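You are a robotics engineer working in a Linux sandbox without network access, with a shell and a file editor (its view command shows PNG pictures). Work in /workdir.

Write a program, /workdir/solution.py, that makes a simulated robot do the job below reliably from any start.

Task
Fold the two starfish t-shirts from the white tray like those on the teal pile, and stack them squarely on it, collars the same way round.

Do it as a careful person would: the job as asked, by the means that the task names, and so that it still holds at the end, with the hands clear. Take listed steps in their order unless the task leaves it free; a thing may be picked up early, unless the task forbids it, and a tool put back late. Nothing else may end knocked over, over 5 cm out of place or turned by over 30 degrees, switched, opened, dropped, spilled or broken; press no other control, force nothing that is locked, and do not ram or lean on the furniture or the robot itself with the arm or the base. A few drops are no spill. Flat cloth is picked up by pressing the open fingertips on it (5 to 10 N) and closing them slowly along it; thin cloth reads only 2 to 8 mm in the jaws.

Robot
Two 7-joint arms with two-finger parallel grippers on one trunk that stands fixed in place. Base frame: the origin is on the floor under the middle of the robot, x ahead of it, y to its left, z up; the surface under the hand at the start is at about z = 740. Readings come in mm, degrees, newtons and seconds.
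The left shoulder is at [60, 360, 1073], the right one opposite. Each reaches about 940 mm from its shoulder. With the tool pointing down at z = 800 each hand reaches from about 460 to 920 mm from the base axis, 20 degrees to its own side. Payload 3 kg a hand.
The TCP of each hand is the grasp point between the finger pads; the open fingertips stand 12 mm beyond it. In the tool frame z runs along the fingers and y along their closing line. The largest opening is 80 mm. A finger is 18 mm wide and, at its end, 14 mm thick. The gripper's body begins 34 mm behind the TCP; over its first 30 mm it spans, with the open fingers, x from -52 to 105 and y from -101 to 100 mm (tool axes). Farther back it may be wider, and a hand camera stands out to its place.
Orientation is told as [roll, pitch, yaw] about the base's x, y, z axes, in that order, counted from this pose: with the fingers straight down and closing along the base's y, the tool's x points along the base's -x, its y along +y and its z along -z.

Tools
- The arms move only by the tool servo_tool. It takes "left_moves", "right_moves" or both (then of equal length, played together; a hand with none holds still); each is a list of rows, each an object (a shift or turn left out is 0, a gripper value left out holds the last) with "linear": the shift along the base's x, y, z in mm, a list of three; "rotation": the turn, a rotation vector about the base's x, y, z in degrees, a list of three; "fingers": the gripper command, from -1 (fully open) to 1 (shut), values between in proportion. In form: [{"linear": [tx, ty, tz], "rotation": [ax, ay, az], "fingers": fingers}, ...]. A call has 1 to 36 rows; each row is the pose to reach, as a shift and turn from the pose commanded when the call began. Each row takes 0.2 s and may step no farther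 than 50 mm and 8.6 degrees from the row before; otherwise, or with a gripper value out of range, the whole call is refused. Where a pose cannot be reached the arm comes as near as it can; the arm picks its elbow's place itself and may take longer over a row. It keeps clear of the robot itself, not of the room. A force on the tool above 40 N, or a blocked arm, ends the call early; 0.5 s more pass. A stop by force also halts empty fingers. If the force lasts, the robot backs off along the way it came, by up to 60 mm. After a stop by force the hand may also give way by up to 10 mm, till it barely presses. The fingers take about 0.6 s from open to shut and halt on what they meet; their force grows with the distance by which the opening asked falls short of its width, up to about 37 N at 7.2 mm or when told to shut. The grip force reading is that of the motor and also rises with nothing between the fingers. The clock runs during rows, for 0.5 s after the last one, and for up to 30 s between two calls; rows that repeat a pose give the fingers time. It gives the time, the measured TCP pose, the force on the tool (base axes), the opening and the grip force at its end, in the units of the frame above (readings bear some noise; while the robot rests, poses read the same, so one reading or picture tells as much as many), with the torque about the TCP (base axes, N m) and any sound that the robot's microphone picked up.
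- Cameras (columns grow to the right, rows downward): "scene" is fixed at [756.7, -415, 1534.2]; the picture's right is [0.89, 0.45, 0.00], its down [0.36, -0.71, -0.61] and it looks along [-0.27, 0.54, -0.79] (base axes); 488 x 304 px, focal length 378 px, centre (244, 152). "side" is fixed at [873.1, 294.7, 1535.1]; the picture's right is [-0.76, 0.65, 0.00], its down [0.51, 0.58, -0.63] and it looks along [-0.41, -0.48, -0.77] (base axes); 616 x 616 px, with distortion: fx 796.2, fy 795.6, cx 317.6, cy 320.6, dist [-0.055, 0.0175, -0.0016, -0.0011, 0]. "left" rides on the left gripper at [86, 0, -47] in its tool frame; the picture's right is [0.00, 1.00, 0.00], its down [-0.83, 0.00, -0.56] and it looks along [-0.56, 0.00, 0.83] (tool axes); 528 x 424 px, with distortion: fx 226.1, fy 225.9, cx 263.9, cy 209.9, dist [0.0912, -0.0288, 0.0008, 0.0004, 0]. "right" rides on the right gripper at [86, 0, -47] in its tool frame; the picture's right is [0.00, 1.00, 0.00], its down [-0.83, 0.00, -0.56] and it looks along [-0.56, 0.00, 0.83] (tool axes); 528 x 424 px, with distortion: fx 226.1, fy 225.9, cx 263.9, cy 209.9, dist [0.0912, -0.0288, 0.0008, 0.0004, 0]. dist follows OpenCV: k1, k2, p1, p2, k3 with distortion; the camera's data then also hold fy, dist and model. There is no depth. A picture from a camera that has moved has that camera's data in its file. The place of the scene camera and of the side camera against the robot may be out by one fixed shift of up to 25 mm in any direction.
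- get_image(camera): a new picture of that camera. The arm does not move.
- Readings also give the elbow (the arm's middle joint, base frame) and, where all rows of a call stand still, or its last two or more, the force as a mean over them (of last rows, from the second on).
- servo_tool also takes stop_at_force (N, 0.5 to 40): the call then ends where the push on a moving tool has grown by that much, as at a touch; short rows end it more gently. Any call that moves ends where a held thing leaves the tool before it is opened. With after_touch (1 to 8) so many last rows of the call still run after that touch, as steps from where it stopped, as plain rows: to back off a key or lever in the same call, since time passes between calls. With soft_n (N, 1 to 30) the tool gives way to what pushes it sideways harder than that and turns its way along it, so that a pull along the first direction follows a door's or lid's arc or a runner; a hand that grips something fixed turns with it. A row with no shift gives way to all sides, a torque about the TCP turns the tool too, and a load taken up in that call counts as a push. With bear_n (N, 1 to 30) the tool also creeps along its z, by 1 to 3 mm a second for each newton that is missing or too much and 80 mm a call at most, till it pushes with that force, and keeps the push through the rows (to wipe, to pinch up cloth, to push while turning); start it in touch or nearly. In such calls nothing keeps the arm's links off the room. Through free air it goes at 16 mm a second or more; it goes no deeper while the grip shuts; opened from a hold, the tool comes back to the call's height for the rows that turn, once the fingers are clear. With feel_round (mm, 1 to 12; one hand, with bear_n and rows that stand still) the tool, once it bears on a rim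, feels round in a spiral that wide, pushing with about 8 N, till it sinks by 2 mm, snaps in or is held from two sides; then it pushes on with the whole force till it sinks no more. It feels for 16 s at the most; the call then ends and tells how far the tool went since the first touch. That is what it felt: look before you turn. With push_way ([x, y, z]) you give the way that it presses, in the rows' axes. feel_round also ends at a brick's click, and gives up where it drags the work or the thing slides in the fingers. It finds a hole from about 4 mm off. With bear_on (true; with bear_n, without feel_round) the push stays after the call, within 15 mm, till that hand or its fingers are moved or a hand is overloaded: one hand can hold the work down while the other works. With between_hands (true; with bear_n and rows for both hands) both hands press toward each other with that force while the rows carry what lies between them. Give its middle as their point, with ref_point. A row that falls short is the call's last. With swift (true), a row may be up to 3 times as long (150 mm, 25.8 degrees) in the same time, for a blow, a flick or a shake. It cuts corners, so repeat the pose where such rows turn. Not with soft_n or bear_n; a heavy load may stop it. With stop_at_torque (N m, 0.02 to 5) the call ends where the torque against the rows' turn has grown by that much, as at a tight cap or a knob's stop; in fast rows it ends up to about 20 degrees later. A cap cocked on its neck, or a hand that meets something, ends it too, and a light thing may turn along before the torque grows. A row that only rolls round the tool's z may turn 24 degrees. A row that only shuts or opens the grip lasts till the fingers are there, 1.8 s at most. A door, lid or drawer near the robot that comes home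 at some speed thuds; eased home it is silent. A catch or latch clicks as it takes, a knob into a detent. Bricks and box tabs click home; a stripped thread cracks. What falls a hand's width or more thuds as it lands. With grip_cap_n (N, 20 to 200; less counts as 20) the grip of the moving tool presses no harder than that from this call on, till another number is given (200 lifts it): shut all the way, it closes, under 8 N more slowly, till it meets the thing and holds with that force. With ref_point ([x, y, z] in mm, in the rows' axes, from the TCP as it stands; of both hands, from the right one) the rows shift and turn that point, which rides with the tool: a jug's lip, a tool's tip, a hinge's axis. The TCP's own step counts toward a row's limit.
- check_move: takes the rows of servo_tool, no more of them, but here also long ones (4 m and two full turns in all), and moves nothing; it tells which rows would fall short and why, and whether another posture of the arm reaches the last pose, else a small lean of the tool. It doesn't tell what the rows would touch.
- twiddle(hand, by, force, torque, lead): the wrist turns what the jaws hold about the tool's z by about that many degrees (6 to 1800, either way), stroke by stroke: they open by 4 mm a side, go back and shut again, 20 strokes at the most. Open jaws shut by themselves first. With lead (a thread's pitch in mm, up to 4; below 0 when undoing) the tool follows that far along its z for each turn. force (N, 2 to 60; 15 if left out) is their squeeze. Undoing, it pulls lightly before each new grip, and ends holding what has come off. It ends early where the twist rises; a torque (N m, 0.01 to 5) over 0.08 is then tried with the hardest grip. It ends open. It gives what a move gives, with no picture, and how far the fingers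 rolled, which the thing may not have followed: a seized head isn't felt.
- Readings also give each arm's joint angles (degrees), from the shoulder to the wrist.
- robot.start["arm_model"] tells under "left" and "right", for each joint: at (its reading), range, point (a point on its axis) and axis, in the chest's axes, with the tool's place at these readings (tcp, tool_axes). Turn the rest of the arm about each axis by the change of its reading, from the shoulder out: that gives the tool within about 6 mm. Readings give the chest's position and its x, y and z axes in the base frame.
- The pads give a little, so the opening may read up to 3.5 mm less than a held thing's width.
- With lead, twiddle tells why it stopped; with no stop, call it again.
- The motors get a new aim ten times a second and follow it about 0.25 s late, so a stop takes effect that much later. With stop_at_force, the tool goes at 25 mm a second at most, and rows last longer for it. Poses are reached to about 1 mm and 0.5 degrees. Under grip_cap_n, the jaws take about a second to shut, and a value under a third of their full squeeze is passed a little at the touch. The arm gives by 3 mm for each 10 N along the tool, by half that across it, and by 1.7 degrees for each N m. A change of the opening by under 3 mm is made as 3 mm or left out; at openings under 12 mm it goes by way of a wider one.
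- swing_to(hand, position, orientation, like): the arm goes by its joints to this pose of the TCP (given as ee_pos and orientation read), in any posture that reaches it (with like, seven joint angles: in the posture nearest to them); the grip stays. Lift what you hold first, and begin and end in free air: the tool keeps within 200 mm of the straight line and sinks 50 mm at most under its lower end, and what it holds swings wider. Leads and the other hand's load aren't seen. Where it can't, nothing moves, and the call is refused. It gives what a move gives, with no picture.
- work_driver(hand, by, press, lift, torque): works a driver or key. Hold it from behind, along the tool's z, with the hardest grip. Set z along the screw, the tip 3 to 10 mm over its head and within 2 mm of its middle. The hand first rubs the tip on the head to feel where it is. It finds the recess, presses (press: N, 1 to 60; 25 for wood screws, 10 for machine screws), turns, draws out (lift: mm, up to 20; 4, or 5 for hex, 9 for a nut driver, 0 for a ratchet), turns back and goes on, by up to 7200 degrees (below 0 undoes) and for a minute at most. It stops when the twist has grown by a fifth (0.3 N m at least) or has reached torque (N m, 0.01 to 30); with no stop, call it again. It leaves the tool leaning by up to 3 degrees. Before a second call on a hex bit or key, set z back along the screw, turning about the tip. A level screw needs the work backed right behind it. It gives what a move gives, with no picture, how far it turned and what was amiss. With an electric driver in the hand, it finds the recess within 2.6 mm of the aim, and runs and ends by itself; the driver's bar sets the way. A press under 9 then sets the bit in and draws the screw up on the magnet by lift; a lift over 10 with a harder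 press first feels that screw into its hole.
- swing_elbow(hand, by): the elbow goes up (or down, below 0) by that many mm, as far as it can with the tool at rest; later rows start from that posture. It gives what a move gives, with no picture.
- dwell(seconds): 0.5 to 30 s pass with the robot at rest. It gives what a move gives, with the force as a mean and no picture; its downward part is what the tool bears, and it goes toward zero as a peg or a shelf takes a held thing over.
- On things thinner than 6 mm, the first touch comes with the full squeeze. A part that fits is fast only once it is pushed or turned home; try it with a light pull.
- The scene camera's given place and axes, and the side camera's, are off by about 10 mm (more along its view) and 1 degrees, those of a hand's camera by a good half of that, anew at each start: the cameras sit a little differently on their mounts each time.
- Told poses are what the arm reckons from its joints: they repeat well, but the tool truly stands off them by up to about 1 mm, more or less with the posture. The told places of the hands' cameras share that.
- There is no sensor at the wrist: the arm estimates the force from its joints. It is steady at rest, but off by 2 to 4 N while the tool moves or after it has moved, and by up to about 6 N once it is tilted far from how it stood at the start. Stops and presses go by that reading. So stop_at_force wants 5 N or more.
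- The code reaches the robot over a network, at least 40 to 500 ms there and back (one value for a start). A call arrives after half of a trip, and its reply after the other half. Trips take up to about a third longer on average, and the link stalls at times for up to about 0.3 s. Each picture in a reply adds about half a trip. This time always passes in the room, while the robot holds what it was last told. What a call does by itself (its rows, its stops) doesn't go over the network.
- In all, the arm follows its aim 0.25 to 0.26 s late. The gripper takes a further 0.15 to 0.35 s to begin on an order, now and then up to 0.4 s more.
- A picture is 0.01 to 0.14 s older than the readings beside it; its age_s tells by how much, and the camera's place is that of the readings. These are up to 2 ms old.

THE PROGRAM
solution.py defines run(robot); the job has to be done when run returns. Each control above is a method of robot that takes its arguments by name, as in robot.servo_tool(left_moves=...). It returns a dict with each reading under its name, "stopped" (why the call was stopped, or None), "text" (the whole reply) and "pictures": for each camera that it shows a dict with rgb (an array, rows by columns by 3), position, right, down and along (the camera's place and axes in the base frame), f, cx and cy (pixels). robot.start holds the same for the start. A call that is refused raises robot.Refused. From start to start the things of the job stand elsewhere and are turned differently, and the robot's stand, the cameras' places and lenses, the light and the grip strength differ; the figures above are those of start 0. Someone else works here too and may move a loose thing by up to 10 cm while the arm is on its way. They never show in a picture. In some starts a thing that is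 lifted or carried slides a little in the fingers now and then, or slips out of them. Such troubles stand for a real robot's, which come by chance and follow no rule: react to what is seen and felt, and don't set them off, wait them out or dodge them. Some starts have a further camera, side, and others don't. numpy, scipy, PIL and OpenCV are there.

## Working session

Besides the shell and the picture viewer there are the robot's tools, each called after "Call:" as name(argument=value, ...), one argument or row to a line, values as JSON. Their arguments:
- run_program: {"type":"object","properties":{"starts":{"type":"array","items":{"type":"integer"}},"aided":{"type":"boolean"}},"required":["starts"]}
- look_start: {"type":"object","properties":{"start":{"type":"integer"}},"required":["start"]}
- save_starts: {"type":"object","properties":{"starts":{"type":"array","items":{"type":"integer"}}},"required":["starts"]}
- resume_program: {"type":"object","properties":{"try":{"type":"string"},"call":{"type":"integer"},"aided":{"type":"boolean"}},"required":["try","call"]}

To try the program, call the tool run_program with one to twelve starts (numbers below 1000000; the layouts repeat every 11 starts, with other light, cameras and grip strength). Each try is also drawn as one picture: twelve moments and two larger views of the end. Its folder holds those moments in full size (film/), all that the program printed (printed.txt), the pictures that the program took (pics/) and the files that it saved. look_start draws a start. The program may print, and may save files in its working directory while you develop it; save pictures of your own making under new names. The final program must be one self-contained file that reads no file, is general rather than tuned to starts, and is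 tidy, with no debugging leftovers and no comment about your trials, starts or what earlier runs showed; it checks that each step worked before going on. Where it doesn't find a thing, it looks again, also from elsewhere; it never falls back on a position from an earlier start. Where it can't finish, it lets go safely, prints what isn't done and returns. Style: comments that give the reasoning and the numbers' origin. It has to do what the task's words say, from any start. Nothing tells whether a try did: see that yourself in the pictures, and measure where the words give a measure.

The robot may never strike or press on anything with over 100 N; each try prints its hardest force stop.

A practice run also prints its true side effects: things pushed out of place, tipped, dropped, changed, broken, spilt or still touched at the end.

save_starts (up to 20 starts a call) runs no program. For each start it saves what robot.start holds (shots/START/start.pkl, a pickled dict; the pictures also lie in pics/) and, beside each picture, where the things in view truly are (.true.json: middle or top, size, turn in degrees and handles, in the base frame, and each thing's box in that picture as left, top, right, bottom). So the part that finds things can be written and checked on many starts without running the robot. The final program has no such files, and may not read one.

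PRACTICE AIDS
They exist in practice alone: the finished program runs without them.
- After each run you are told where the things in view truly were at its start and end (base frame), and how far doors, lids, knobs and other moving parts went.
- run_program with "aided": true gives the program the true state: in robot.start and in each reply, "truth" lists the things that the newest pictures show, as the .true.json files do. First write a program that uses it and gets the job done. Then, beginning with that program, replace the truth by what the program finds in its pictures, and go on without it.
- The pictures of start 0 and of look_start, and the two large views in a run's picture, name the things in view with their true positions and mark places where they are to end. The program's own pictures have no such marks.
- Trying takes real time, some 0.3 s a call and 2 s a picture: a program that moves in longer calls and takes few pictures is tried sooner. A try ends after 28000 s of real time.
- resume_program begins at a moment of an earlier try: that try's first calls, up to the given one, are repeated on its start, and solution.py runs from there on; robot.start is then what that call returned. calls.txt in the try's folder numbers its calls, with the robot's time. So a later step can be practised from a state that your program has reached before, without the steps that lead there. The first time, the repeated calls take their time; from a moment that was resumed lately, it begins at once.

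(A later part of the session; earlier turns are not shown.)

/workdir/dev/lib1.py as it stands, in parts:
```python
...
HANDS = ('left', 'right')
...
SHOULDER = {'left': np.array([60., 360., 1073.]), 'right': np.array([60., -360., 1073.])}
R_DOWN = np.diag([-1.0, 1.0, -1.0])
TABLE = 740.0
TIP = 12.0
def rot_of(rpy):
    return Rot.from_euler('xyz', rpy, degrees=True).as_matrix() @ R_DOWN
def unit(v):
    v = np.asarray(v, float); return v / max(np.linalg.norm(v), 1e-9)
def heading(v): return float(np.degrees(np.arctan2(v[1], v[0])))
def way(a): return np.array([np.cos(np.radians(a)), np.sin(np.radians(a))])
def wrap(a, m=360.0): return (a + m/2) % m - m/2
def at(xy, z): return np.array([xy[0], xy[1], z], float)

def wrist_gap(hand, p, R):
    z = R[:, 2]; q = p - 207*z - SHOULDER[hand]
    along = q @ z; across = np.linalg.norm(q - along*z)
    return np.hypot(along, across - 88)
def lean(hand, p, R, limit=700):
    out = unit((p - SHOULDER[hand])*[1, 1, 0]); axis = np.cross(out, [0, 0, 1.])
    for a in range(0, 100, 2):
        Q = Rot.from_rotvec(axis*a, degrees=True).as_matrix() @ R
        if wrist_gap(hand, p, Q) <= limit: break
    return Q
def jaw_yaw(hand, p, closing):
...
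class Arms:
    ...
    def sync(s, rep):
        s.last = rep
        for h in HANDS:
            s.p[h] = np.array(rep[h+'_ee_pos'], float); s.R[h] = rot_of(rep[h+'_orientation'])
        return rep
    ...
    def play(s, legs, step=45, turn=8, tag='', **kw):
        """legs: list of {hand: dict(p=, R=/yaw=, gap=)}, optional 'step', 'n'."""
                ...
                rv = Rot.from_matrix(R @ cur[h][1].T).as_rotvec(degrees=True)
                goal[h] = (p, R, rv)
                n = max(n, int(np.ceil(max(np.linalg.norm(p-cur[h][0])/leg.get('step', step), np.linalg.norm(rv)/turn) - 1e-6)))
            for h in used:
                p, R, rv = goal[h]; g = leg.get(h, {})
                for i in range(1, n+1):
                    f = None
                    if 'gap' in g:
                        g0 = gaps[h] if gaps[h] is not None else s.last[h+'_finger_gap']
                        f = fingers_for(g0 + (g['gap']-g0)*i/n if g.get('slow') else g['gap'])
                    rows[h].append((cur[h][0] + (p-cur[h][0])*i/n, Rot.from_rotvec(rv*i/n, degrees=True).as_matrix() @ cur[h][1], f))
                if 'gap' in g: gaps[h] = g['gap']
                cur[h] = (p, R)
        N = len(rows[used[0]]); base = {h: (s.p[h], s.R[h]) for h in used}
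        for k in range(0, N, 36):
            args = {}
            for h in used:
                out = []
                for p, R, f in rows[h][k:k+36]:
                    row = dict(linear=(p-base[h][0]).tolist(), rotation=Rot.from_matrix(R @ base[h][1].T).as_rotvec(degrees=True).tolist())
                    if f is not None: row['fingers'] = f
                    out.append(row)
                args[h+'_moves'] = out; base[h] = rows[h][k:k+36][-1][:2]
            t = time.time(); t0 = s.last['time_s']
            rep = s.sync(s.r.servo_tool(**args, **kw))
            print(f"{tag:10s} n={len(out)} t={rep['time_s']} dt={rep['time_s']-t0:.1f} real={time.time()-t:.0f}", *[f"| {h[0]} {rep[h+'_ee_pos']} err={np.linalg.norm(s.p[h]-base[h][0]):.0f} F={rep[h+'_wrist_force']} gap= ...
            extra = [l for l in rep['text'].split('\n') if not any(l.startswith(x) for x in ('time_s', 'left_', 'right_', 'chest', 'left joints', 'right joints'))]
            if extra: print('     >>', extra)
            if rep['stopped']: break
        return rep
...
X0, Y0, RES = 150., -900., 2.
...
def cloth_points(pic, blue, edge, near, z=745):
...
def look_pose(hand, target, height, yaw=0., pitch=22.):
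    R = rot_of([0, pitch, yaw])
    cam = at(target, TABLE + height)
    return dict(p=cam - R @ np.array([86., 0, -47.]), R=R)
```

View /workdir/tmp/a.png

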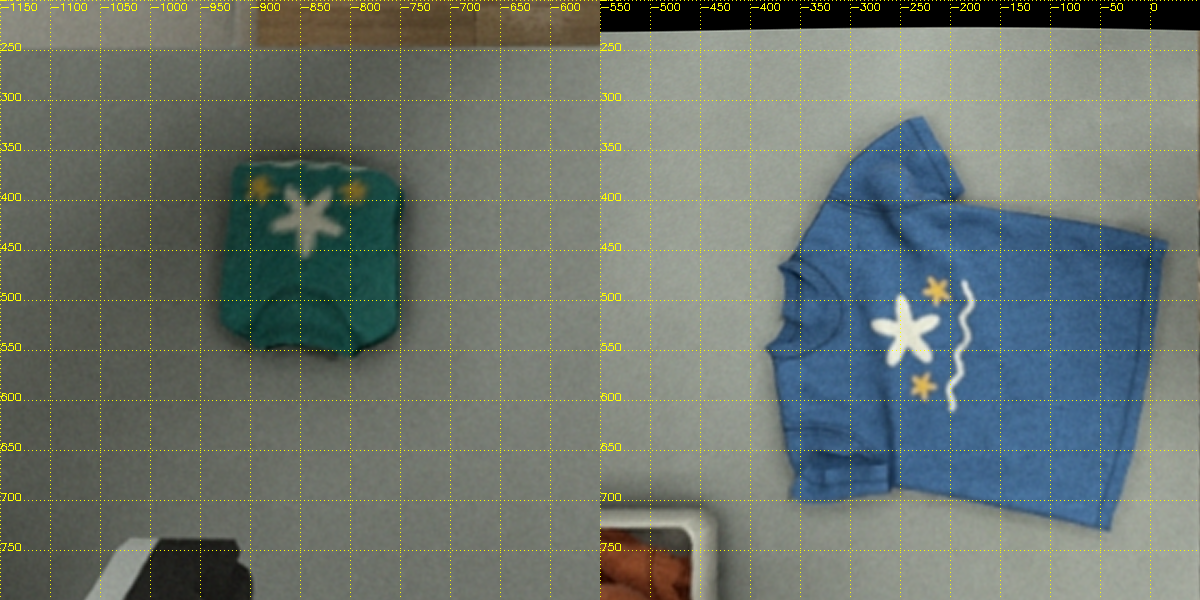

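```bash
cd /workdir; cat > dev/kin.py <<'E'
def arm_capsules(hand, p, R):
    """(start, end, radius) of the links, with the elbow above the line shoulder-wrist"""
    S = SHOULDER[hand]; z = R[:, 2]
    top = p - 207*z
    out = top - S; out = unit(out - (out @ z)*z)
    W = top - 88*out
    d = min(np.linalg.norm(W - S), 719.); u = unit(W - S)
    a = (327**2 - 393**2 + d*d)/(2*d)
    E = S + a*u + np.sqrt(max(327**2 - a*a, 0))*unit(np.array([0, 0, 1.]) - u[2]*u)
    T = lambda x, y, zz: p + R @ np.array([x, y, zz], float)
    side = np.cross(z, out)
    return [(S - [0, 0, 330], S, 85), (S, E, 85), (E, W, 75), (W - 45*side, W + 45*side, 70), (top - 20*z, T(0, 0, -120), 55),
            (T(0, -70, -65), T(0, 70, -65), 35), (T(-20, 0, -70), T(82, 0, -55), 32), (T(0, -20, 0), T(0, 20, 0), 15)]
def seg_gap(A, B):
    t = np.linspace(0, 1, 9)[:, None]
    best = 1e9
    for a0, a1, ra in A:
        P = a0 + t*(a1 - a0)
        for b0, b1, rb in B:
            d = b1 - b0; s = np.clip((P - b0) @ d/(d @ d), 0, 1)
            best = min(best, np.linalg.norm(P - b0 - s[:, None]*d, axis=1).min() - ra - rb)
    return best
def clearance(pl, Rl, pr, Rr):
    return seg_gap(arm_capsules('left', pl, Rl), arm_capsules('right', pr, Rr))
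E
cat dev/lib1.py dev/kin.py > tmp/k.py; cat >> tmp/k.py <<'E'
def tilt(R): return np.degrees(np.arccos(-R[2,2]))
def pair(PL, PR, z=756):
    a = heading(PL-PR)
    pl, pr = at(PL, z), at(PR, z)
    Rl = lean('left', pl, rot_of([0,0,a+180])); Rr = lean('right', pr, rot_of([0,0,a]))
    return clearance(pl,Rl,pr,Rr), tilt(Rl), tilt(Rr)
for c in ((500,-170),(500,-220),(530,-100)):
  for th in (0,-15,-30,-45,-60,-75,-90):
    for hem_far in (0,1):
        u = way(th)*(1-2*hem_far); v = way(th+90)
        P = lambda x,y: np.array(c)+ (y-180)*u + x*v
        out=[]
        for s in (1,-1):
            res=[]
            for (h,sl) in (((140*s,10),(200*s,265)),((36*s,10),(-24*s,265))):
                a,b = P(*h),P(*sl)
                if hem_far: a,b=b,a
                res.append(pair(a,b))
            res=np.array(res); out.append((res[:,0].min(),res[:,1].max(),res[:,2].max()))
        res=np.array([pair(P(65,y),P(-65,y)) for y in (0,350)]); out.append((res[:,0].min(),res[:,1].max(),res[:,2].max()))
        res=np.array([pair(P(118,y),P(-118,y)) for y in (0,333)]); out.append((res[:,0].min(),res[:,1].max(),res[:,2].max()))
        print(c,th,'hemfar' if hem_far else 'hemnear',*[f'{n}: clr {o[0]:4.0f} tl {o[1]:2.0f} tr {o[2]:2.0f} |' for n,o in zip(('sideL','sideR','half','lay'),out)])
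E
python3 tmp/k.py
```

```text
(500, -170) 0 hemnear sideL: clr    8 tl  0 tr  0 | sideR: clr    4 tl  0 tr  0 | half: clr  -19 tl  0 tr  0 | lay: clr   75 tl  0 tr  0 |
(500, -170) 0 hemfar sideL: clr  -19 tl  0 tr  0 | sideR: clr    3 tl 12 tr  0 | half: clr  -20 tl  0 tr  0 | lay: clr   73 tl  0 tr  0 |
(500, -170) -15 hemnear sideL: clr   32 tl  0 tr  0 | sideR: clr   21 tl  0 tr  0 | half: clr   -7 tl  8 tr nan | lay: clr   72 tl  0 tr  0 |
(500, -170) -15 hemfar sideL: clr    0 tl  0 tr  0 | sideR: clr    0 tl  0 tr  0 | half: clr    1 tl 12 tr nan | lay: clr   78 tl  6 tr  0 |
(500, -170) -30 hemnear sideL: clr   45 tl  0 tr  0 | sideR: clr   40 tl  0 tr  0 | half: clr   11 tl 20 tr  0 | lay: clr   80 tl 10 tr  0 |
(500, -170) -30 hemfar sideL: clr   28 tl  0 tr  0 | sideR: clr   19 tl  0 tr  0 | half: clr   20 tl 24 tr  0 | lay: clr   90 tl 20 tr  0 |
(500, -170) -45 hemnear sideL: clr   55 tl  0 tr  0 | sideR: clr   48 tl  0 tr  0 | half: clr   -3 tl 32 tr  0 | lay: clr   75 tl 22 tr  0 |
(500, -170) -45 hemfar sideL: clr   43 tl  0 tr  0 | sideR: clr   38 tl  0 tr  0 | half: clr   -3 tl 40 tr  0 | lay: clr   75 tl 42 tr  0 |
(500, -170) -60 hemnear sideL: clr   69 tl  0 tr  0 | sideR: clr   63 tl  0 tr  0 | half: clr  -36 tl nan tr  0 | lay: clr   44 tl nan tr  0 |
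(500, -170) -60 hemfar sideL: clr   53 tl  0 tr  0 | sideR: clr   44 tl  0 tr  0 | half: clr  -36 tl nan tr  0 | lay: clr   46 tl nan tr  0 |
(500, -170) -75 hemnear sideL: clr   85 tl  0 tr  0 | sideR: clr   84 tl  0 tr  0 | half: clr  -68 tl 98 tr  0 | lay: clr   23 tl 98 tr  0 |
(500, -170) -75 hemfar sideL: clr   70 tl  0 tr  0 | sideR: clr   62 tl  0 tr  0 | half: clr  -67 tl 98 tr  0 | lay: clr   24 tl 98 tr  0 |
(500, -170) -90 hemnear sideL: clr  102 tl  0 tr  0 | sideR: clr  108 tl  0 tr  0 | half: clr  -90 tl 36 tr  0 | lay: clr  -10 tl 98 tr  0 |
(500, -170) -90 hemfar sideL: clr   91 tl  2 tr  0 | sideR: clr   93 tl  0 tr  0 | half: clr  -90 tl 98 tr  0 | lay: clr   -6 tl 98 tr  0 |
(500, -220) 0 hemnear sideL: clr    6 tl  0 tr  0 | sideR: clr    5 tl  0 tr  0 | half: clr   -6 tl  6 tr  0 | lay: clr   73 tl  0 tr  0 |
(500, -220) 0 hemfar sideL: clr  -17 tl  0 tr  0 | sideR: clr   14 tl 32 tr  0 | half: clr    4 tl 10 tr  0 | lay: clr   71 tl  0 tr  0 |
(500, -220) -15 hemnear sideL: clr   25 tl  0 tr  0 | sideR: clr   16 tl  0 tr  0 | half: clr   20 tl 22 tr nan | lay: clr   82 tl  8 tr  0 |
(500, -220) -15 hemfar sideL: clr   -4 tl  0 tr  0 | sideR: clr   23 tl 12 tr  0 | half: clr   20 tl 26 tr nan | lay: clr   95 tl 16 tr  0 |
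(500, -220) -30 hemnear sideL: clr   43 tl  0 tr  0 | sideR: clr   38 tl  0 tr  0 | half: clr   20 tl 46 tr  0 | lay: clr   95 tl 22 tr  0 |
(500, -220) -30 hemfar sideL: clr   19 tl  0 tr  0 | sideR: clr   13 tl  0 tr  0 | half: clr   20 tl 98 tr  0 | lay: clr  115 tl 42 tr  0 |
(500, -220) -45 hemnear sideL: clr   51 tl  0 tr  0 | sideR: clr   44 tl  0 tr  0 | half: clr    3 tl 98 tr  0 | lay: clr   82 tl 98 tr  0 |
(500, -220) -45 hemfar sideL: clr   40 tl  0 tr  0 | sideR: clr   35 tl  0 tr  0 | half: clr    3 tl 98 tr  0 | lay: clr   82 tl 98 tr  0 |
(500, -220) -60 hemnear sideL: clr   63 tl  0 tr  0 | sideR: clr   56 tl  0 tr  0 | half: clr  -30 tl nan tr  0 | lay: clr   50 tl nan tr  0 |
(500, -220) -60 hemfar sideL: clr   48 tl  0 tr  0 | sideR: clr   40 tl  0 tr  0 | half: clr  -29 tl nan tr  0 | lay: clr   52 tl nan tr  0 |
(500, -220) -75 hemnear sideL: clr   78 tl  0 tr  0 | sideR: clr   75 tl  0 tr  0 | half: clr  -61 tl 98 tr  0 | lay: clr   27 tl 98 tr  0 |
(500, -220) -75 hemfar sideL: clr   62 tl  0 tr  0 | sideR: clr   52 tl  0 tr  0 | half: clr  -60 tl 98 tr  0 | lay: clr   28 tl 98 tr  0 |
(500, -220) -90 hemnear sideL: clr   95 tl  0 tr  0 | sideR: clr   98 tl  0 tr  0 | half: clr  -87 tl 98 tr  0 | lay: clr   -3 tl 98 tr  0 |
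(500, -220) -90 hemfar sideL: clr   81 tl 10 tr  0 | sideR: clr   78 tl  0 tr  0 | half: clr  -86 tl 98 tr  0 | lay: clr    1 tl 98 tr  0 |
(530, -100) 0 hemnear sideL: clr    4 tl  0 tr  0 | sideR: clr   -3 tl  0 tr  0 | half: clr  -19 tl  0 tr  0 | lay: clr   75 tl  0 tr  0 |
(530, -100) 0 hemfar sideL: clr  -30 tl  0 tr  0 | sideR: clr  -22 tl  0 tr  0 | half: clr  -21 tl  0 tr  0 | lay: clr   72 tl  0 tr  0 |
(530, -100) -15 hemnear sideL: clr   35 tl  0 tr  0 | sideR: clr   23 tl  0 tr  0 | half: clr  -15 tl  4 tr nan | lay: clr   73 tl  0 tr  0 |
(530, -100) -15 hemfar sideL: clr    0 tl  0 tr  0 | sideR: clr   -4 tl  0 tr  0 | half: clr  -13 tl  6 tr nan | lay: clr   73 tl  2 tr  0 |
(530, -100) -30 hemnear sideL: clr   48 tl  0 tr  0 | sideR: clr   42 tl  0 tr  0 | half: clr   -7 tl 12 tr  0 | lay: clr   77 tl  4 tr  0 |
(530, -100) -30 hemfar sideL: clr   35 tl  0 tr  0 | sideR: clr   24 tl  0 tr  0 | half: clr   -1 tl 16 tr  0 | lay: clr   81 tl 14 tr  0 |
(530, -100) -45 hemnear sideL: clr   60 tl  0 tr  0 | sideR: clr   54 tl  0 tr  0 | half: clr  -17 tl 18 tr  0 | lay: clr   60 tl 14 tr  0 |
(530, -100) -45 hemfar sideL: clr   47 tl  0 tr  0 | sideR: clr   40 tl  0 tr  0 | half: clr  -17 tl 22 tr  0 | lay: clr   62 tl 26 tr  0 |
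(530, -100) -60 hemnear sideL: clr   75 tl  0 tr  0 | sideR: clr   72 tl  0 tr  0 | half: clr  -50 tl nan tr  0 | lay: clr   33 tl nan tr  0 |
(530, -100) -60 hemfar sideL: clr   61 tl  0 tr  0 | sideR: clr   53 tl  0 tr  0 | half: clr  -49 tl nan tr  0 | lay: clr   35 tl nan tr  0 |
(530, -100) -75 hemnear sideL: clr   93 tl  0 tr  0 | sideR: clr   95 tl  0 tr  0 | half: clr  -79 tl 22 tr  0 | lay: clr   17 tl 28 tr  0 |
(530, -100) -75 hemfar sideL: clr   80 tl  0 tr  0 | sideR: clr   77 tl  0 tr  0 | half: clr  -78 tl 26 tr  0 | lay: clr   18 tl 98 tr  0 |
(530, -100) -90 hemnear sideL: clr   99 tl  0 tr  0 | sideR: clr  120 tl  0 tr  0 | half: clr  -94 tl 16 tr  0 | lay: clr   -5 tl 28 tr  0 |
(530, -100) -90 hemfar sideL: clr   94 tl  0 tr  0 | sideR: clr  113 tl  0 tr  0 | half: clr  -94 tl 20 tr  0 | lay: clr  -23 tl 98 tr  0 |/workdir/tmp/k.py:150: RuntimeWarning: invalid value encountered in arccos
  def tilt(R): return np.degrees(np.arccos(-R[2,2]))
```

```bash
cd /workdir; cat > dev/fit1.py <<'E'
from scipy.optimize import minimize
HALF = np.array([(0,-12),(75,-10),(146,-5),(143,212),(153,203),(216,260),(185,298),(150,322),(118,333),(50,357),(42,368),(25,357),(0,354)], float)
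OUTLINE = np.vstack([HALF, (HALF*[-1, 1])[-2:0:-1]])
def frame_pts(pose, P):
    u = way(pose[2]); v = way(pose[2] + 90)
    P = np.asarray(P, float)
    return np.array(pose[:2]) + P[..., :1]*v + (P[..., 1:] - 180)*u
def fit_flat(P, outline=OUTLINE, angles=range(0, 360, 10)):
    o = P.min(0) - 150; M = np.zeros((400, 400), np.uint8); ij = ((P - o)/RES).astype(int); M[ij[:, 0], ij[:, 1]] = 1
    def iou(pose):
        T = np.zeros_like(M); cv2.fillPoly(T, [(((frame_pts(pose, outline) - o)/RES)[:, ::-1]*16).astype(np.int32)], 1, shift=4)
        i = np.count_nonzero(T & M); return i/(np.count_nonzero(T) + len(P) - i)
    c = P.mean(0)
    a = max(angles, key=lambda a: iou([*c, a]))
    x0 = np.array([*c, a])
    r = minimize(lambda x: -iou(x), x0, method='Nelder-Mead', options=dict(initial_simplex=np.vstack([x0, x0 + np.diag([12, 12, 5])]), xatol=.3))
    return r.x, -r.fun
def tipped(R, d, a):
    """R leaned by a degrees so that the fingertips point toward the level direction d"""
    return Rot.from_rotvec(np.cross(at(unit(d), 0), [0, 0, 1.])*a, degrees=True).as_matrix() @ R
E
cat > dev/exp3.py <<'E'
def pinch(A, goals, gap=30, rise=10, hover=830):
    A.play([{h: dict(p=at(g[0], hover), yaw=g[1], gap=gap) for h, g in goals.items()},
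            {h: dict(p=at(g[0], TABLE+TIP+rise), yaw=g[1]) for h, g in goals.items()}], tag='down')
    A.play([{'n': 3, **{h: {} for h in goals}}, {h: dict(gap=0) for h in goals}], bear_n=7, tag='close')

def look(A, c, h=480):
    A.play([{'left': dict(p=[420, 150, 950], yaw=-45), 'right': dict(**look_pose('right', c, h), gap=80)}], tag='look', turn=8.5, step=49)
    return A.pic('right')

def arc(A, goals, ends, z_end, height=0.75, n=8):
    legs = []
    for k in range(1, n+1):
        a = np.pi*k/n; leg = {}
        for h, (p, yaw) in goals.items():
            r = np.linalg.norm(ends[h] - p)/2; t = (1 - np.cos(a))/2
            leg[h] = dict(p=at(p + t*(ends[h] - p), 756 + t*(z_end - 756) + height*r*np.sin(a)), yaw=yaw)
        legs.append(leg)
    A.play(legs, tag='arc', step=49)

def let_go(A, hands, gap=30, up=80):
    A.play([{'n': 2, **{h: dict(gap=gap) for h in hands}}, {h: dict(p=A.p[h]+[0, 0, up]) for h in hands}], tag='let go')

def run(robot):
    A = Arms(robot); edge = 50; th = -15.; c = np.array([505., -175.]); u = way(th); v = way(th+90)
    L, Rr = np.array([410., -322.]), np.array([628., -358.]); a = heading(Rr - L)
    A.play([{'right': dict(p=[640, -380, 950], yaw=85, gap=30), 'left': dict(p=[400, 0, 950], yaw=a)}], tag='pre')
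    A.play([{'right': dict(p=at(Rr, 850), yaw=a+180), 'left': dict(p=at(L, 850), yaw=a)}], tag='pre')
    pinch(A, {'left': (L, a), 'right': (Rr, a+180)})
    half = np.linalg.norm(L - Rr)/2
    def both(s, z, w=None, t=th, cc=c):
        uu, vv = way(t), way(t+90); w = half if w is None else w
        return {'left': dict(p=at(cc + s*uu + w*vv, z), yaw=t-90), 'right': dict(p=at(cc + s*uu - w*vv, z), yaw=t+90)}
    A.play([both(0, 950, t=a+90, cc=(L+Rr)/2+[0, 60]), both(0, 1110, t=35, cc=np.array([450., -180])), both(-220, 1125)], tag='up')
    A.play([both(-220, 1125, half+40)], step=4, stop_at_force=5, tag='stretch')
    f = abs((np.array(A.last['right_wrist_force']) - A.last['left_wrist_force'])[:2] @ v)/2
    half = np.linalg.norm(A.p['left'] - A.p['right'])/2 - 5
    print('span', 2*half, f)
    A.pic('side'); A.pic('left')
    A.play([both(-190, 1050), both(-50, 890), both(90, 790), both(150, 765)], tag='lay')
    let_go(A, HANDS)
    pic = look(A, c)
    pose, q = fit_flat(cloth_points(pic, True, edge, c)); print('fit', pose, q)
    th = pose[2]; F = lambda x, y: frame_pts(pose, [x, y]); W = 85
    for s in (1, -1):
        goals = {'left': (F(139*s, 12), wrap(th)), 'right': (F(203*s, 262), wrap(th) + (180 if False else 0))}
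        ends = {'left': F((2*W - 139 + 7)*s, 12), 'right': F((2*W - 203 + 7)*s, 262)}
        pinch(A, goals)
        arc(A, goals, ends, 766)
        A.pic('side')
        let_go(A, HANDS)
    pic = look(A, c)
    P = cloth_points(pic, True, edge, c); u = way(th); v = way(th+90)
    S, T = (P - pose[:2]) @ u + 180, (P - pose[:2]) @ v
    mid = (np.percentile(T, 1) + np.percentile(T, 99))/2; m = np.abs(T - mid) < 20
    hem, top = S[m].min(), S.max(); print('strip', np.percentile(T, [0, 1, 99, 100]), hem, top)
    goals = {'left': (F(mid, hem + 8), wrap(th) - 90)}
    A.play([{'right': dict(p=[560, -480, 1050], yaw=60), 'left': dict(p=at(goals['left'][0], 850), yaw=goals['left'][1])}], tag='pre')
    pinch(A, goals)
    arc(A, goals, {'left': F(mid, top - 25)}, 775, n=12, height=0.65)
    A.pic('side')
    let_go(A, ['left'])
    pic = look(A, F(0, 270), 400)
    P = cloth_points(pic, True, edge, c, 755)
    S, T = (P - pose[:2]) @ u + 180, (P - pose[:2]) @ v
    mid = (np.percentile(T, 1) + np.percentile(T, 99))/2; m = np.abs(T - mid) < 20
    fold, top = S[m].min(), S.max(); print('packet', np.percentile(T, [0, 1, 99, 100]), fold, top)
    yaw = wrap(th) + 90; g = F(mid, fold + 12); length = top - fold
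    pinch(A, {'right': (g, yaw)}, gap=50, rise=25, hover=850)
    A.play([{'right': dict(p=at(g + 20*u, 830))}, {'right': dict(p=at(g + 90*u, 930))}, {'right': dict(p=at(g + 150*u, 1010))}], tag='lift')
    A.pic('side'); A.pic('right')
    pc, ph = np.array([459., -843.]), -4.; d = way(ph); R0 = rot_of([0, 0, ph - 90])
    A.play([{'right': dict(p=[540, -550, 1010], yaw=(yaw + ph - 90)/2)}, {'right': dict(p=at(pc + 110*d, 1000), R=R0)}], tag='carry')
    A.pic('right')
    A.play([{'right': dict(p=at(pc + 95*d, 965), R=R0)}, {'right': dict(p=at(pc + 20*d, 915), R=tipped(R0, d, 12))},
            {'right': dict(p=at(pc - 45*d, 850), R=tipped(R0, d, 25))}, {'right': dict(p=at(pc - 80*d, 806), R=tipped(R0, d, 35))}], tag='place', step=30)
    A.pic('right')
    A.play([{'n': 3, 'right': dict(gap=45)}, {'right': dict(p=A.p['right'] + at(-50*d, 60))}], tag='let go')
    A.play([{'right': dict(**look_pose('right', pc, 330), gap=80)}], tag='look')
    A.pic('right'); print(A.truth)
    A.play([{'right': look_pose('right', pc + [-60, 220], 150, -75, 0)}], tag='look')
    A.pic('right')
E
cat dev/lib1.py dev/fit1.py dev/exp3.py > solution.py
cat > tmp/dry.py <<'E'
import sys; sys.path.insert(0,'/workdir/dev'); sys.path.insert(0,'/workdir')
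import numpy as np, vis
import solution as S
exec(open('/workdir/dev/kin.py').read(), S.__dict__)
from scipy.spatial.transform import Rotation as Rot
class R:
    def __init__(s):
        s.p={'left':np.array([449.7,249.1,999.4]),'right':np.array([582.8,-171,1184.7])}
        s.R={'left':S.rot_of([0,0,-45]),'right':S.rot_of([0,22,0])}; s.t=0; s.start=s.rep()
    def rep(s):
        d=dict(time_s=round(s.t,1),stopped=None,text='time_s')
        for h in s.p:
            d[h+'_ee_pos']=s.p[h].round(1).tolist(); d[h+'_orientation']=Rot.from_matrix(s.R[h]@S.R_DOWN.T).as_euler('xyz',degrees=True).tolist()
            d[h+'_wrist_force']=[0,0,0]; d[h+'_finger_gap']=30
        return d
    def servo_tool(s,**k):
        n=len(k.get('left_moves') or k['right_moves']); p0=dict(s.p); R0=dict(s.R); c=1e9; yy={h:[] for h in s.p}
        for i in range(n):
            for h in s.p:
                if h+'_moves' in k:
                    r=k[h+'_moves'][i]; s.p[h]=p0[h]+r['linear']; s.R[h]=Rot.from_rotvec(r['rotation'],degrees=True).as_matrix()@R0[h]
            c=min(c,S.clearance(s.p['left'],s.R['left'],s.p['right'],s.R['right']))
        print('   clearance %.0f'%c, [round(S.wrist_gap(h,s.p[h],s.R[h])) for h in s.p]); s.t+=0.2*n+.5
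        return s.rep()
    def get_image(s,camera): return dict(pictures={camera:None})
def cp(*a):
    M=np.zeros((500,600),np.uint8); import cv2
    cv2.fillPoly(M,[((S.frame_pts([505,-175,-15],S.OUTLINE)-[S.X0,S.Y0])/2)[:,::-1].astype(np.int32)],1)
    cp.n+=1; P=np.argwhere(M)*2.+[S.X0,S.Y0]
    if cp.n==3: P=P[(P-[505,-175])@S.way(-15)>-10]
    return P
cp.n=0; S.cloth_points=cp
S.run(R())
E
python3 tmp/dry.py | cut -c1-200
```

```text
   clearance 236 [416, 499]
pre        n=11 t=2.7 dt=2.7 real=0 | l [400.0, 0.0, 950.0] err=0 F=[0, 0, 0] gap=30 | r [640.0, -380.0, 950.0] err=0 F=[0, 0, 0] gap=30 
   clearance -45 [679, 480]
pre        n=11 t=5.4 dt=2.7 real=0 | l [410.0, -322.0, 850.0] err=0 F=[0, 0, 0] gap=30 | r [628.0, -358.0, 850.0] err=0 F=[0, 0, 0] gap=30 
   clearance -41 [686, 491]
down       n=3 t=6.5 dt=1.1 real=0 | l [410.0, -322.0, 762.0] err=0 F=[0, 0, 0] gap=30 | r [628.0, -358.0, 762.0] err=0 F=[0, 0, 0] gap=30 
   clearance -30 [686, 491]
close      n=4 t=7.8 dt=1.3 real=0 | l [410.0, -322.0, 762.0] err=0 F=[0, 0, 0] gap=30 | r [628.0, -358.0, 762.0] err=0 F=[0, 0, 0] gap=30 
   clearance -53 [448, 303]
up         n=18 t=11.9 dt=4.1 real=0 | l [321.1, -11.3, 1125.0] err=0 F=[0, 0, 0] gap=30 | r [263.9, -224.8, 1125.0] err=0 F=[0, 0, 0] gap=30 
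   clearance 119 [429, 289]
stretch    n=10 t=14.4 dt=2.5 real=0 | l [331.4, 27.2, 1125.0] err=0 F=[0, 0, 0] gap=30 | r [253.6, -263.4, 1125.0] err=0 F=[0, 0, 0] gap=30 
span 290.8341735907009 0.0
   clearance 118 [682, 475]
lay        n=13 t=17.5 dt=3.1 real=0 | l [687.6, -73.3, 765.0] err=0 F=[0, 0, 0] gap=30 | r [612.2, -354.3, 765.0] err=0 F=[0, 0, 0] gap=30 
   clearance 118 [675, 465]
let go     n=4 t=18.8 dt=1.3 real=0 | l [687.6, -73.3, 845.0] err=0 F=[0, 0, 0] gap=30 | r [612.2, -354.3, 845.0] err=0 F=[0, 0, 0] gap=30 
   clearance 116 [339, 607]
look       n=10 t=21.3 dt=2.5 real=0 | l [420.0, 150.0, 950.0] err=0 F=[0, 0, 0] gap=30 | r [567.1, -175.0, 1144.2] err=0 F=[0, 0, 0] gap=30 
fit [ 504.07143225 -176.51315622  344.98941387] 1.0
   clearance 20 [405, 599]
down       n=11 t=24.0 dt=2.7 real=0 | l [377.8, 1.2, 762.0] err=0 F=[0, 0, 0] gap=30 | r [635.9, -1.6, 762.0] err=0 F=[0, 0, 0] gap=30 
   clearance 25 [405, 599]
close      n=4 t=25.3 dt=1.3 real=0 | l [377.8, 1.2, 762.0] err=0 F=[0, 0, 0] gap=30 | r [635.9, -1.6, 762.0] err=0 F=[0, 0, 0] gap=30 
   clearance 31 [464, 457]
arc        n=8 t=27.4 dt=2.1 real=0 | l [351.6, -96.3, 766.0] err=0 F=[0, 0, 0] gap=30 | r [576.5, -222.9, 766.0] err=0 F=[0, 0, 0] gap=30 
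   clearance 41 [454, 447]
let go     n=4 t=28.7 dt=1.3 real=0 | l [351.6, -96.3, 846.0] err=0 F=[0, 0, 0] gap=30 | r [576.5, -222.9, 846.0] err=0 F=[0, 0, 0] gap=30 
   clearance 24 [595, 398]
down       n=6 t=30.4 dt=1.7 real=0 | l [305.8, -267.2, 762.0] err=0 F=[0, 0, 0] gap=30 | r [530.7, -393.8, 762.0] err=0 F=[0, 0, 0] gap=30 
   clearance 34 [595, 398]
close      n=4 t=31.7 dt=1.3 real=0 | l [305.8, -267.2, 762.0] err=0 F=[0, 0, 0] gap=30 | r [530.7, -393.8, 762.0] err=0 F=[0, 0, 0] gap=30 
   clearance 14 [517, 485]
arc        n=8 t=33.8 dt=2.1 real=0 | l [332.0, -169.7, 766.0] err=0 F=[0, 0, 0] gap=30 | r [590.0, -172.7, 766.0] err=0 F=[0, 0, 0] gap=30 
   clearance 1 [508, 475]
let go     n=4 t=35.1 dt=1.3 real=0 | l [332.0, -169.7, 846.0] err=0 F=[0, 0, 0] gap=30 | r [590.0, -172.7, 846.0] err=0 F=[0, 0, 0] gap=30 
   clearance 27 [339, 607]
look       n=8 t=37.2 dt=2.1 real=0 | l [420.0, 150.0, 950.0] err=0 F=[0, 0, 0] gap=30 | r [567.2, -175.0, 1144.2] err=0 F=[0, 0, 0] gap=30 
strip [-215.97684692 -184.49424956  184.95328669  216.76787364] -13.323077506781232 367.31865305891006
   clearance 186 [468, 464]
pre        n=8 t=39.3 dt=2.1 real=0 | l [325.1, -128.3, 850.0] err=0 F=[0, 0, 0] gap=30 | r [560.0, -480.0, 1050.0] err=0 F=[0, 0, 0] gap=30 
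   clearance 186 [479, 464]
down       n=3 t=40.4 dt=1.1 real=0 | l [325.1, -128.3, 762.0] err=0 F=[0, 0, 0] gap=30 
   clearance 186 [479, 464]
close      n=4 t=41.7 dt=1.3 real=0 | l [325.1, -128.3, 762.0] err=0 F=[0, 0, 0] gap=30 
   clearance 157 [698, 464]
arc        n=12 t=44.6 dt=2.9 real=0 | l [660.9, -218.3, 775.0] err=0 F=[0, 0, 0] gap=30 
   clearance 206 [688, 464]
let go     n=4 t=45.9 dt=1.3 real=0 | l [660.9, -218.3, 855.0] err=0 F=[0, 0, 0] gap=30 
   clearance 172 [339, 644]
look       n=10 t=48.4 dt=2.5 real=0 | l [420.0, 150.0, 950.0] err=0 F=[0, 0, 0] gap=30 | r [653.1, -199.8, 1064.2] err=0 F=[0, 0, 0] gap=30 
packet [-215.97684692 -193.34783316  193.76108894  216.76787364] 170.51709001543145 367.31865305891006
   clearance 167 [339, 405]
down       n=12 t=51.3 dt=2.9 real=0 | r [506.5, -177.0, 777.0] err=0 F=[0, 0, 0] gap=30 
   clearance 169 [339, 405]
close      n=4 t=52.6 dt=1.3 real=0 | r [506.5, -177.0, 777.0] err=0 F=[0, 0, 0] gap=30 
   clearance 170 [339, 540]
lift       n=8 t=54.7 dt=2.1 real=0 | r [651.5, -215.8, 1010.0] err=0 F=[0, 0, 0] gap=30 
   clearance 267 [339, 633]
carry      n=22 t=59.6 dt=4.9 real=0 | r [568.7, -850.6, 1000.0] err=0 F=[0, 0, 0] gap=30 
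   clearance 429 [339, 441]
place      n=12 t=62.5 dt=2.9 real=0 | r [379.2, -837.5, 806.0] err=0 F=[0, 0, 0] gap=30 
   clearance 429 [339, 407]
let go     n=5 t=64.0 dt=1.5 real=0 | r [329.3, -834.0, 866.0] err=0 F=[0, 0, 0] gap=30 
   clearance 429 [339, 653]
look       n=14 t=67.3 dt=3.3 real=0 | r [521.2, -843.0, 994.2] err=0 F=[0, 0, 0] gap=30 
{}
   clearance 429 [339, 413]
look       n=10 t=69.8 dt=2.5 real=0 | r [421.2, -706.0, 843.0] err=0 F=[0, 0, 0] gap=30 
```

```bash
cd /workdir; python3 - <<'E'
s=open('dev/exp3.py').read()
a=s.index("    L, Rr = np.array([410."); b=s.index("    th = pose[2]; F =")
new='''    def relay(L, Rr, s0, s1, via):
        a = heading(Rr - L)
        pinch(A, {'left': (L, a), 'right': (Rr, (a+180) % 360)} if via else {'left': (L, th-90), 'right': (Rr, th+90)})
        half = np.linalg.norm(L - Rr)/2
        def both(s, z, w=None, t=th, cc=c):
            uu, vv = way(t), way(t+90); w = half if w is None else w
            return {'left': dict(p=at(cc + s*uu + w*vv, z), yaw=t-90), 'right': dict(p=at(cc + s*uu - w*vv, z), yaw=t+90)}
        first = [both(0, 950, t=a+70, cc=(L+Rr)/2-[0, 60]), both(0, 1110, t=25, cc=np.array([580., -120]))] if via else [both(100, 900), both(-30, 1100)]
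        A.play(first + [both(s0, 1140)], tag='up')
        A.play([both(s0, 1140, half+40)], step=4, stop_at_force=5, tag='stretch')
        f = abs((np.array(A.last['right_wrist_force']) - A.last['left_wrist_force'])[:2] @ v)/2
        half = np.linalg.norm(A.p['left'] - A.p['right'])/2 - 5
        print('span', 2*half, f)
        A.pic('side'); A.pic('left')
        k = s1 - s0
        A.play([both(s0 + .08*k, 1060), both(s0 + .46*k, 890), both(s0 + .84*k, 790), both(s1, 765)], tag='lay')
        let_go(A, HANDS)
        pic = look(A, c)
        pose, q = fit_flat(cloth_points(pic, True, edge, c)); print('fit', pose, q)
        return pose, q
    L, Rr = np.array([456., 2.]), np.array([710., -52.]); a = heading(Rr - L)
    A.play([{'right': dict(p=[690, -110, 950], yaw=85, gap=30), 'left': dict(p=[430, 130, 950], yaw=a)}], tag='pre')
    A.play([{'right': dict(p=at(Rr, 850), yaw=a+180), 'left': dict(p=at(L, 850), yaw=a)}], tag='pre')
    pose, q = relay(L, Rr, 210, -175, True)
    if q < .93:
        pose, q = relay(frame_pts(pose, [112, 328]), frame_pts(pose, [-112, 328]), -220, 150, False)
'''
open('dev/exp3.py','w').write(s[:a]+new+s[b:])
E
sed -i "s/'right': (F(203\*s, 262), wrap(th) + (180 if False else 0))/'right': (F(203*s, 262), wrap(th) + 180)/" dev/exp3.py
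python3 - <<'E'
s=open('/workdir/dev/exp3.py').read()
s=s.replace("    for s in (1, -1):\n        goals =","    A.play([{'right': dict(p=[660, -150, 980], yaw=80, gap=30)}, {'right': dict(p=at(F(203, 262), 900), yaw=wrap(th)+180)}], tag='pre')\n    for s in (1, -1):\n        goals =")
s=s.replace("    pic = look(A, c)\n    P = cloth_points(pic, True, edge, c); u","    A.play([{'left': dict(p=[380, 50, 900], yaw=-30), 'right': dict(p=[600, -250, 1000], yaw=80)}], tag='off')\n    pic = look(A, c)\n    P = cloth_points(pic, True, edge, c); u")
open('/workdir/dev/exp3.py','w').write(s)
E
cat dev/lib1.py dev/fit1.py dev/exp3.py > solution.py; python3 tmp/dry.py | cut -c1-150 | paste - - | cut -c1-200
```

```text
   clearance 157 [358, 596]	pre        n=11 t=2.7 dt=2.7 real=0 | l [430.0, 130.0, 950.0] err=0 F=[0, 0, 0] gap=30 | r [690.0, -110.0, 950.0] err=0 F=[0, 0, 0] gap=30 
   clearance 32 [446, 631]	pre        n=11 t=5.4 dt=2.7 real=0 | l [456.0, 2.0, 850.0] err=0 F=[0, 0, 0] gap=30 | r [710.0, -52.0, 850.0] err=0 F=[0, 0, 0] gap=30 
   clearance 33 [458, 640]	down       n=3 t=6.5 dt=1.1 real=0 | l [456.0, 2.0, 762.0] err=0 F=[0, 0, 0] gap=30 | r [710.0, -52.0, 762.0] err=0 F=[0, 0, 0] gap=30 
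   clearance 35 [458, 640]	close      n=4 t=7.8 dt=1.3 real=0 | l [456.0, 2.0, 762.0] err=0 F=[0, 0, 0] gap=30 | r [710.0, -52.0, 762.0] err=0 F=[0, 0, 0] gap=30 
   clearance 37 [696, 593]	up         n=16 t=11.5 dt=3.7 real=0 | l [741.4, -103.9, 1140.0] err=0 F=[0, 0, 0] gap=30 | r [674.2, -354.8, 1140.0] err=0 F=[0, 0, 0] gap=30 
   clearance 133 [698, 585]	stretch    n=10 t=14.0 dt=2.5 real=0 | l [751.9, -65.3, 1140.0] err=0 F=[0, 0, 0] gap=30 | r [663.9, -393.4, 1140.0] err=0 F=[0, 0, 0] gap=30 
span 329.696349700729 0.0	   clearance 157 [385, 186]
lay        n=13 t=17.1 dt=3.1 real=0 | l [378.6, 29.5, 765.0] err=0 F=[0, 0, 0] gap=30 | r [293.3, -288.9, 765.0] err=0 F=[0, 0, 0] gap=30 	   clearance 205 [372, 157]
let go     n=4 t=18.4 dt=1.3 real=0 | l [378.6, 29.5, 845.0] err=0 F=[0, 0, 0] gap=30 | r [293.3, -288.9, 845.0] err=0 F=[0, 0, 0] gap=30 	   clearance 170 [339, 607]
look       n=10 t=20.9 dt=2.5 real=0 | l [420.0, 150.0, 950.0] err=0 F=[0, 0, 0] gap=30 | r [567.2, -175.0, 1144.2] err=0 F=[0, 0, 0] gap=30 	fit [ 504.07143225 -176.51315622  344.98941387] 1.0
   clearance 73 [339, 591]	pre        n=22 t=25.8 dt=4.9 real=0 | r [635.8, -1.7, 900.0] err=0 F=[0, 0, 0] gap=30 
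   clearance 20 [405, 599]	down       n=7 t=27.7 dt=1.9 real=0 | l [377.8, 1.2, 762.0] err=0 F=[0, 0, 0] gap=30 | r [635.9, -1.7, 762.0] err=0 F=[0, 0, 0] gap=30 
   clearance 25 [405, 599]	close      n=4 t=29.0 dt=1.3 real=0 | l [377.8, 1.2, 762.0] err=0 F=[0, 0, 0] gap=30 | r [635.9, -1.7, 762.0] err=0 F=[0, 0, 0] gap=30 
   clearance 31 [464, 457]	arc        n=8 t=31.1 dt=2.1 real=0 | l [351.6, -96.3, 766.0] err=0 F=[0, 0, 0] gap=30 | r [576.5, -222.8, 766.0] err=0 F=[0, 0, 0] gap=30 
   clearance 41 [454, 447]	let go     n=4 t=32.4 dt=1.3 real=0 | l [351.6, -96.3, 846.0] err=0 F=[0, 0, 0] gap=30 | r [576.5, -222.8, 846.0] err=0 F=[0, 0, 0] gap=30 
   clearance 24 [595, 398]	down       n=6 t=34.1 dt=1.7 real=0 | l [305.8, -267.2, 762.0] err=0 F=[0, 0, 0] gap=30 | r [530.7, -393.9, 762.0] err=0 F=[0, 0, 0] gap=30 
   clearance 34 [595, 398]	close      n=4 t=35.4 dt=1.3 real=0 | l [305.8, -267.2, 762.0] err=0 F=[0, 0, 0] gap=30 | r [530.7, -393.9, 762.0] err=0 F=[0, 0, 0] gap=30 
   clearance 14 [517, 485]	arc        n=8 t=37.5 dt=2.1 real=0 | l [332.0, -169.7, 766.0] err=0 F=[0, 0, 0] gap=30 | r [590.0, -172.6, 766.0] err=0 F=[0, 0, 0] gap=30 
   clearance 1 [508, 475]	let go     n=4 t=38.8 dt=1.3 real=0 | l [332.0, -169.7, 846.0] err=0 F=[0, 0, 0] gap=30 | r [590.0, -172.6, 846.0] err=0 F=[0, 0, 0] gap=30 
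   clearance 13 [359, 482]	off        n=11 t=41.5 dt=2.7 real=0 | l [380.0, 50.0, 900.0] err=0 F=[0, 0, 0] gap=30 | r [600.0, -250.0, 1000.0] err=0 F=[0, 0, 0] gap=30 
   clearance 188 [339, 607]	look       n=10 t=44.0 dt=2.5 real=0 | l [420.0, 150.0, 950.0] err=0 F=[0, 0, 0] gap=30 | r [567.1, -175.0, 1144.2] err=0 F=[0, 0, 0] gap=30 
strip [-215.97684692 -184.49424956  184.95328669  216.76787364] -13.323077506781232 367.31865305891006	   clearance 186 [468, 464]
pre        n=8 t=46.1 dt=2.1 real=0 | l [325.1, -128.3, 850.0] err=0 F=[0, 0, 0] gap=30 | r [560.0, -480.0, 1050.0] err=0 F=[0, 0, 0] gap=30 	   clearance 186 [479, 464]
down       n=3 t=47.2 dt=1.1 real=0 | l [325.2, -128.3, 762.0] err=0 F=[0, 0, 0] gap=30 	   clearance 186 [479, 464]
close      n=4 t=48.5 dt=1.3 real=0 | l [325.2, -128.3, 762.0] err=0 F=[0, 0, 0] gap=30 	   clearance 157 [698, 464]
arc        n=12 t=51.4 dt=2.9 real=0 | l [660.9, -218.3, 775.0] err=0 F=[0, 0, 0] gap=30 	   clearance 206 [688, 464]
let go     n=4 t=52.7 dt=1.3 real=0 | l [660.9, -218.3, 855.0] err=0 F=[0, 0, 0] gap=30 	   clearance 172 [339, 645]
look       n=10 t=55.2 dt=2.5 real=0 | l [420.0, 150.0, 950.0] err=0 F=[0, 0, 0] gap=30 | r [653.2, -199.8, 1064.2] err=0 F=[0, 0, 0] gap=30 	packet [-215.97684692 -193.34783316  193.76108894  216.767
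   clearance 167 [339, 404]	down       n=12 t=58.1 dt=2.9 real=0 | r [506.5, -177.0, 777.0] err=0 F=[0, 0, 0] gap=30 
   clearance 169 [339, 404]	close      n=4 t=59.4 dt=1.3 real=0 | r [506.5, -177.0, 777.0] err=0 F=[0, 0, 0] gap=30 
   clearance 170 [339, 540]	lift       n=8 t=61.5 dt=2.1 real=0 | r [651.5, -215.8, 1010.0] err=0 F=[0, 0, 0] gap=30 
   clearance 267 [339, 633]	carry      n=22 t=66.4 dt=4.9 real=0 | r [568.7, -850.7, 1000.0] err=0 F=[0, 0, 0] gap=30 
   clearance 429 [339, 441]	place      n=12 t=69.3 dt=2.9 real=0 | r [379.2, -837.4, 806.0] err=0 F=[0, 0, 0] gap=30 
   clearance 429 [339, 407]	let go     n=5 t=70.8 dt=1.5 real=0 | r [329.3, -833.9, 866.0] err=0 F=[0, 0, 0] gap=30 
   clearance 429 [339, 653]	look       n=14 t=74.1 dt=3.3 real=0 | r [521.1, -843.0, 994.2] err=0 F=[0, 0, 0] gap=30 
{}	   clearance 429 [339, 413]
look       n=10 t=76.6 dt=2.5 real=0 | r [421.3, -706.1, 843.0] err=0 F=[0, 0, 0] gap=30 	
```

```bash
cd /workdir; python3 - <<'E'
s=open('dev/lib1.py').read()
s=s.replace("""    for a in range(0, 100, 2):
        Q = Rot.from_rotvec(axis*a, degrees=True).as_matrix() @ R
        if wrist_gap(hand, p, Q) <= limit: break
""","""    sign = 1 if wrist_gap(hand, p, R) > 400 else -1
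    for a in range(0, 100, 2):
        Q = Rot.from_rotvec(axis*a*sign, degrees=True).as_matrix() @ R
        if 240 <= wrist_gap(hand, p, Q) <= limit: break
""")
open('dev/lib1.py','w').write(s)
E
sed -i 's/relay(L, Rr, 210, -175, True)/relay(L, Rr, 225, -160, True)/' dev/exp3.py
cat dev/lib1.py dev/fit1.py dev/exp3.py > solution.py; python3 tmp/dry.py | cut -c1-150 | head -16
```

```text
   clearance 157 [358, 596]
pre        n=11 t=2.7 dt=2.7 real=0 | l [430.0, 130.0, 950.0] err=0 F=[0, 0, 0] gap=30 | r [690.0, -110.0, 950.0] err=0 F=[0, 0, 0] gap=30 
   clearance 32 [446, 631]
pre        n=11 t=5.4 dt=2.7 real=0 | l [456.0, 2.0, 850.0] err=0 F=[0, 0, 0] gap=30 | r [710.0, -52.0, 850.0] err=0 F=[0, 0, 0] gap=30 
   clearance 33 [458, 640]
down       n=3 t=6.5 dt=1.1 real=0 | l [456.0, 2.0, 762.0] err=0 F=[0, 0, 0] gap=30 | r [710.0, -52.0, 762.0] err=0 F=[0, 0, 0] gap=30 
   clearance 35 [458, 640]
close      n=4 t=7.8 dt=1.3 real=0 | l [456.0, 2.0, 762.0] err=0 F=[0, 0, 0] gap=30 | r [710.0, -52.0, 762.0] err=0 F=[0, 0, 0] gap=30 
   clearance 37 [696, 606]
up         n=17 t=11.7 dt=3.9 real=0 | l [755.9, -107.8, 1140.0] err=0 F=[0, 0, 0] gap=30 | r [688.7, -358.6, 1140.0] err=0 F=[0, 0, 0] gap=30 
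   clearance 139 [698, 598]
stretch    n=11 t=14.4 dt=2.7 real=0 | l [766.3, -69.2, 1140.0] err=0 F=[0, 0, 0] gap=30 | r [678.4, -397.3, 1140.0] err=0 F=[0, 0, 0] gap=30 
span 329.6704579441668 0.0
   clearance 160 [397, 244]
lay        n=13 t=17.5 dt=3.1 real=0 | l [393.1, 25.6, 765.0] err=0 F=[0, 0, 0] gap=30 | r [307.8, -292.8, 765.0] err=0 F=[0, 0, 0] gap=30 
   clearance 175 [385, 229]
```

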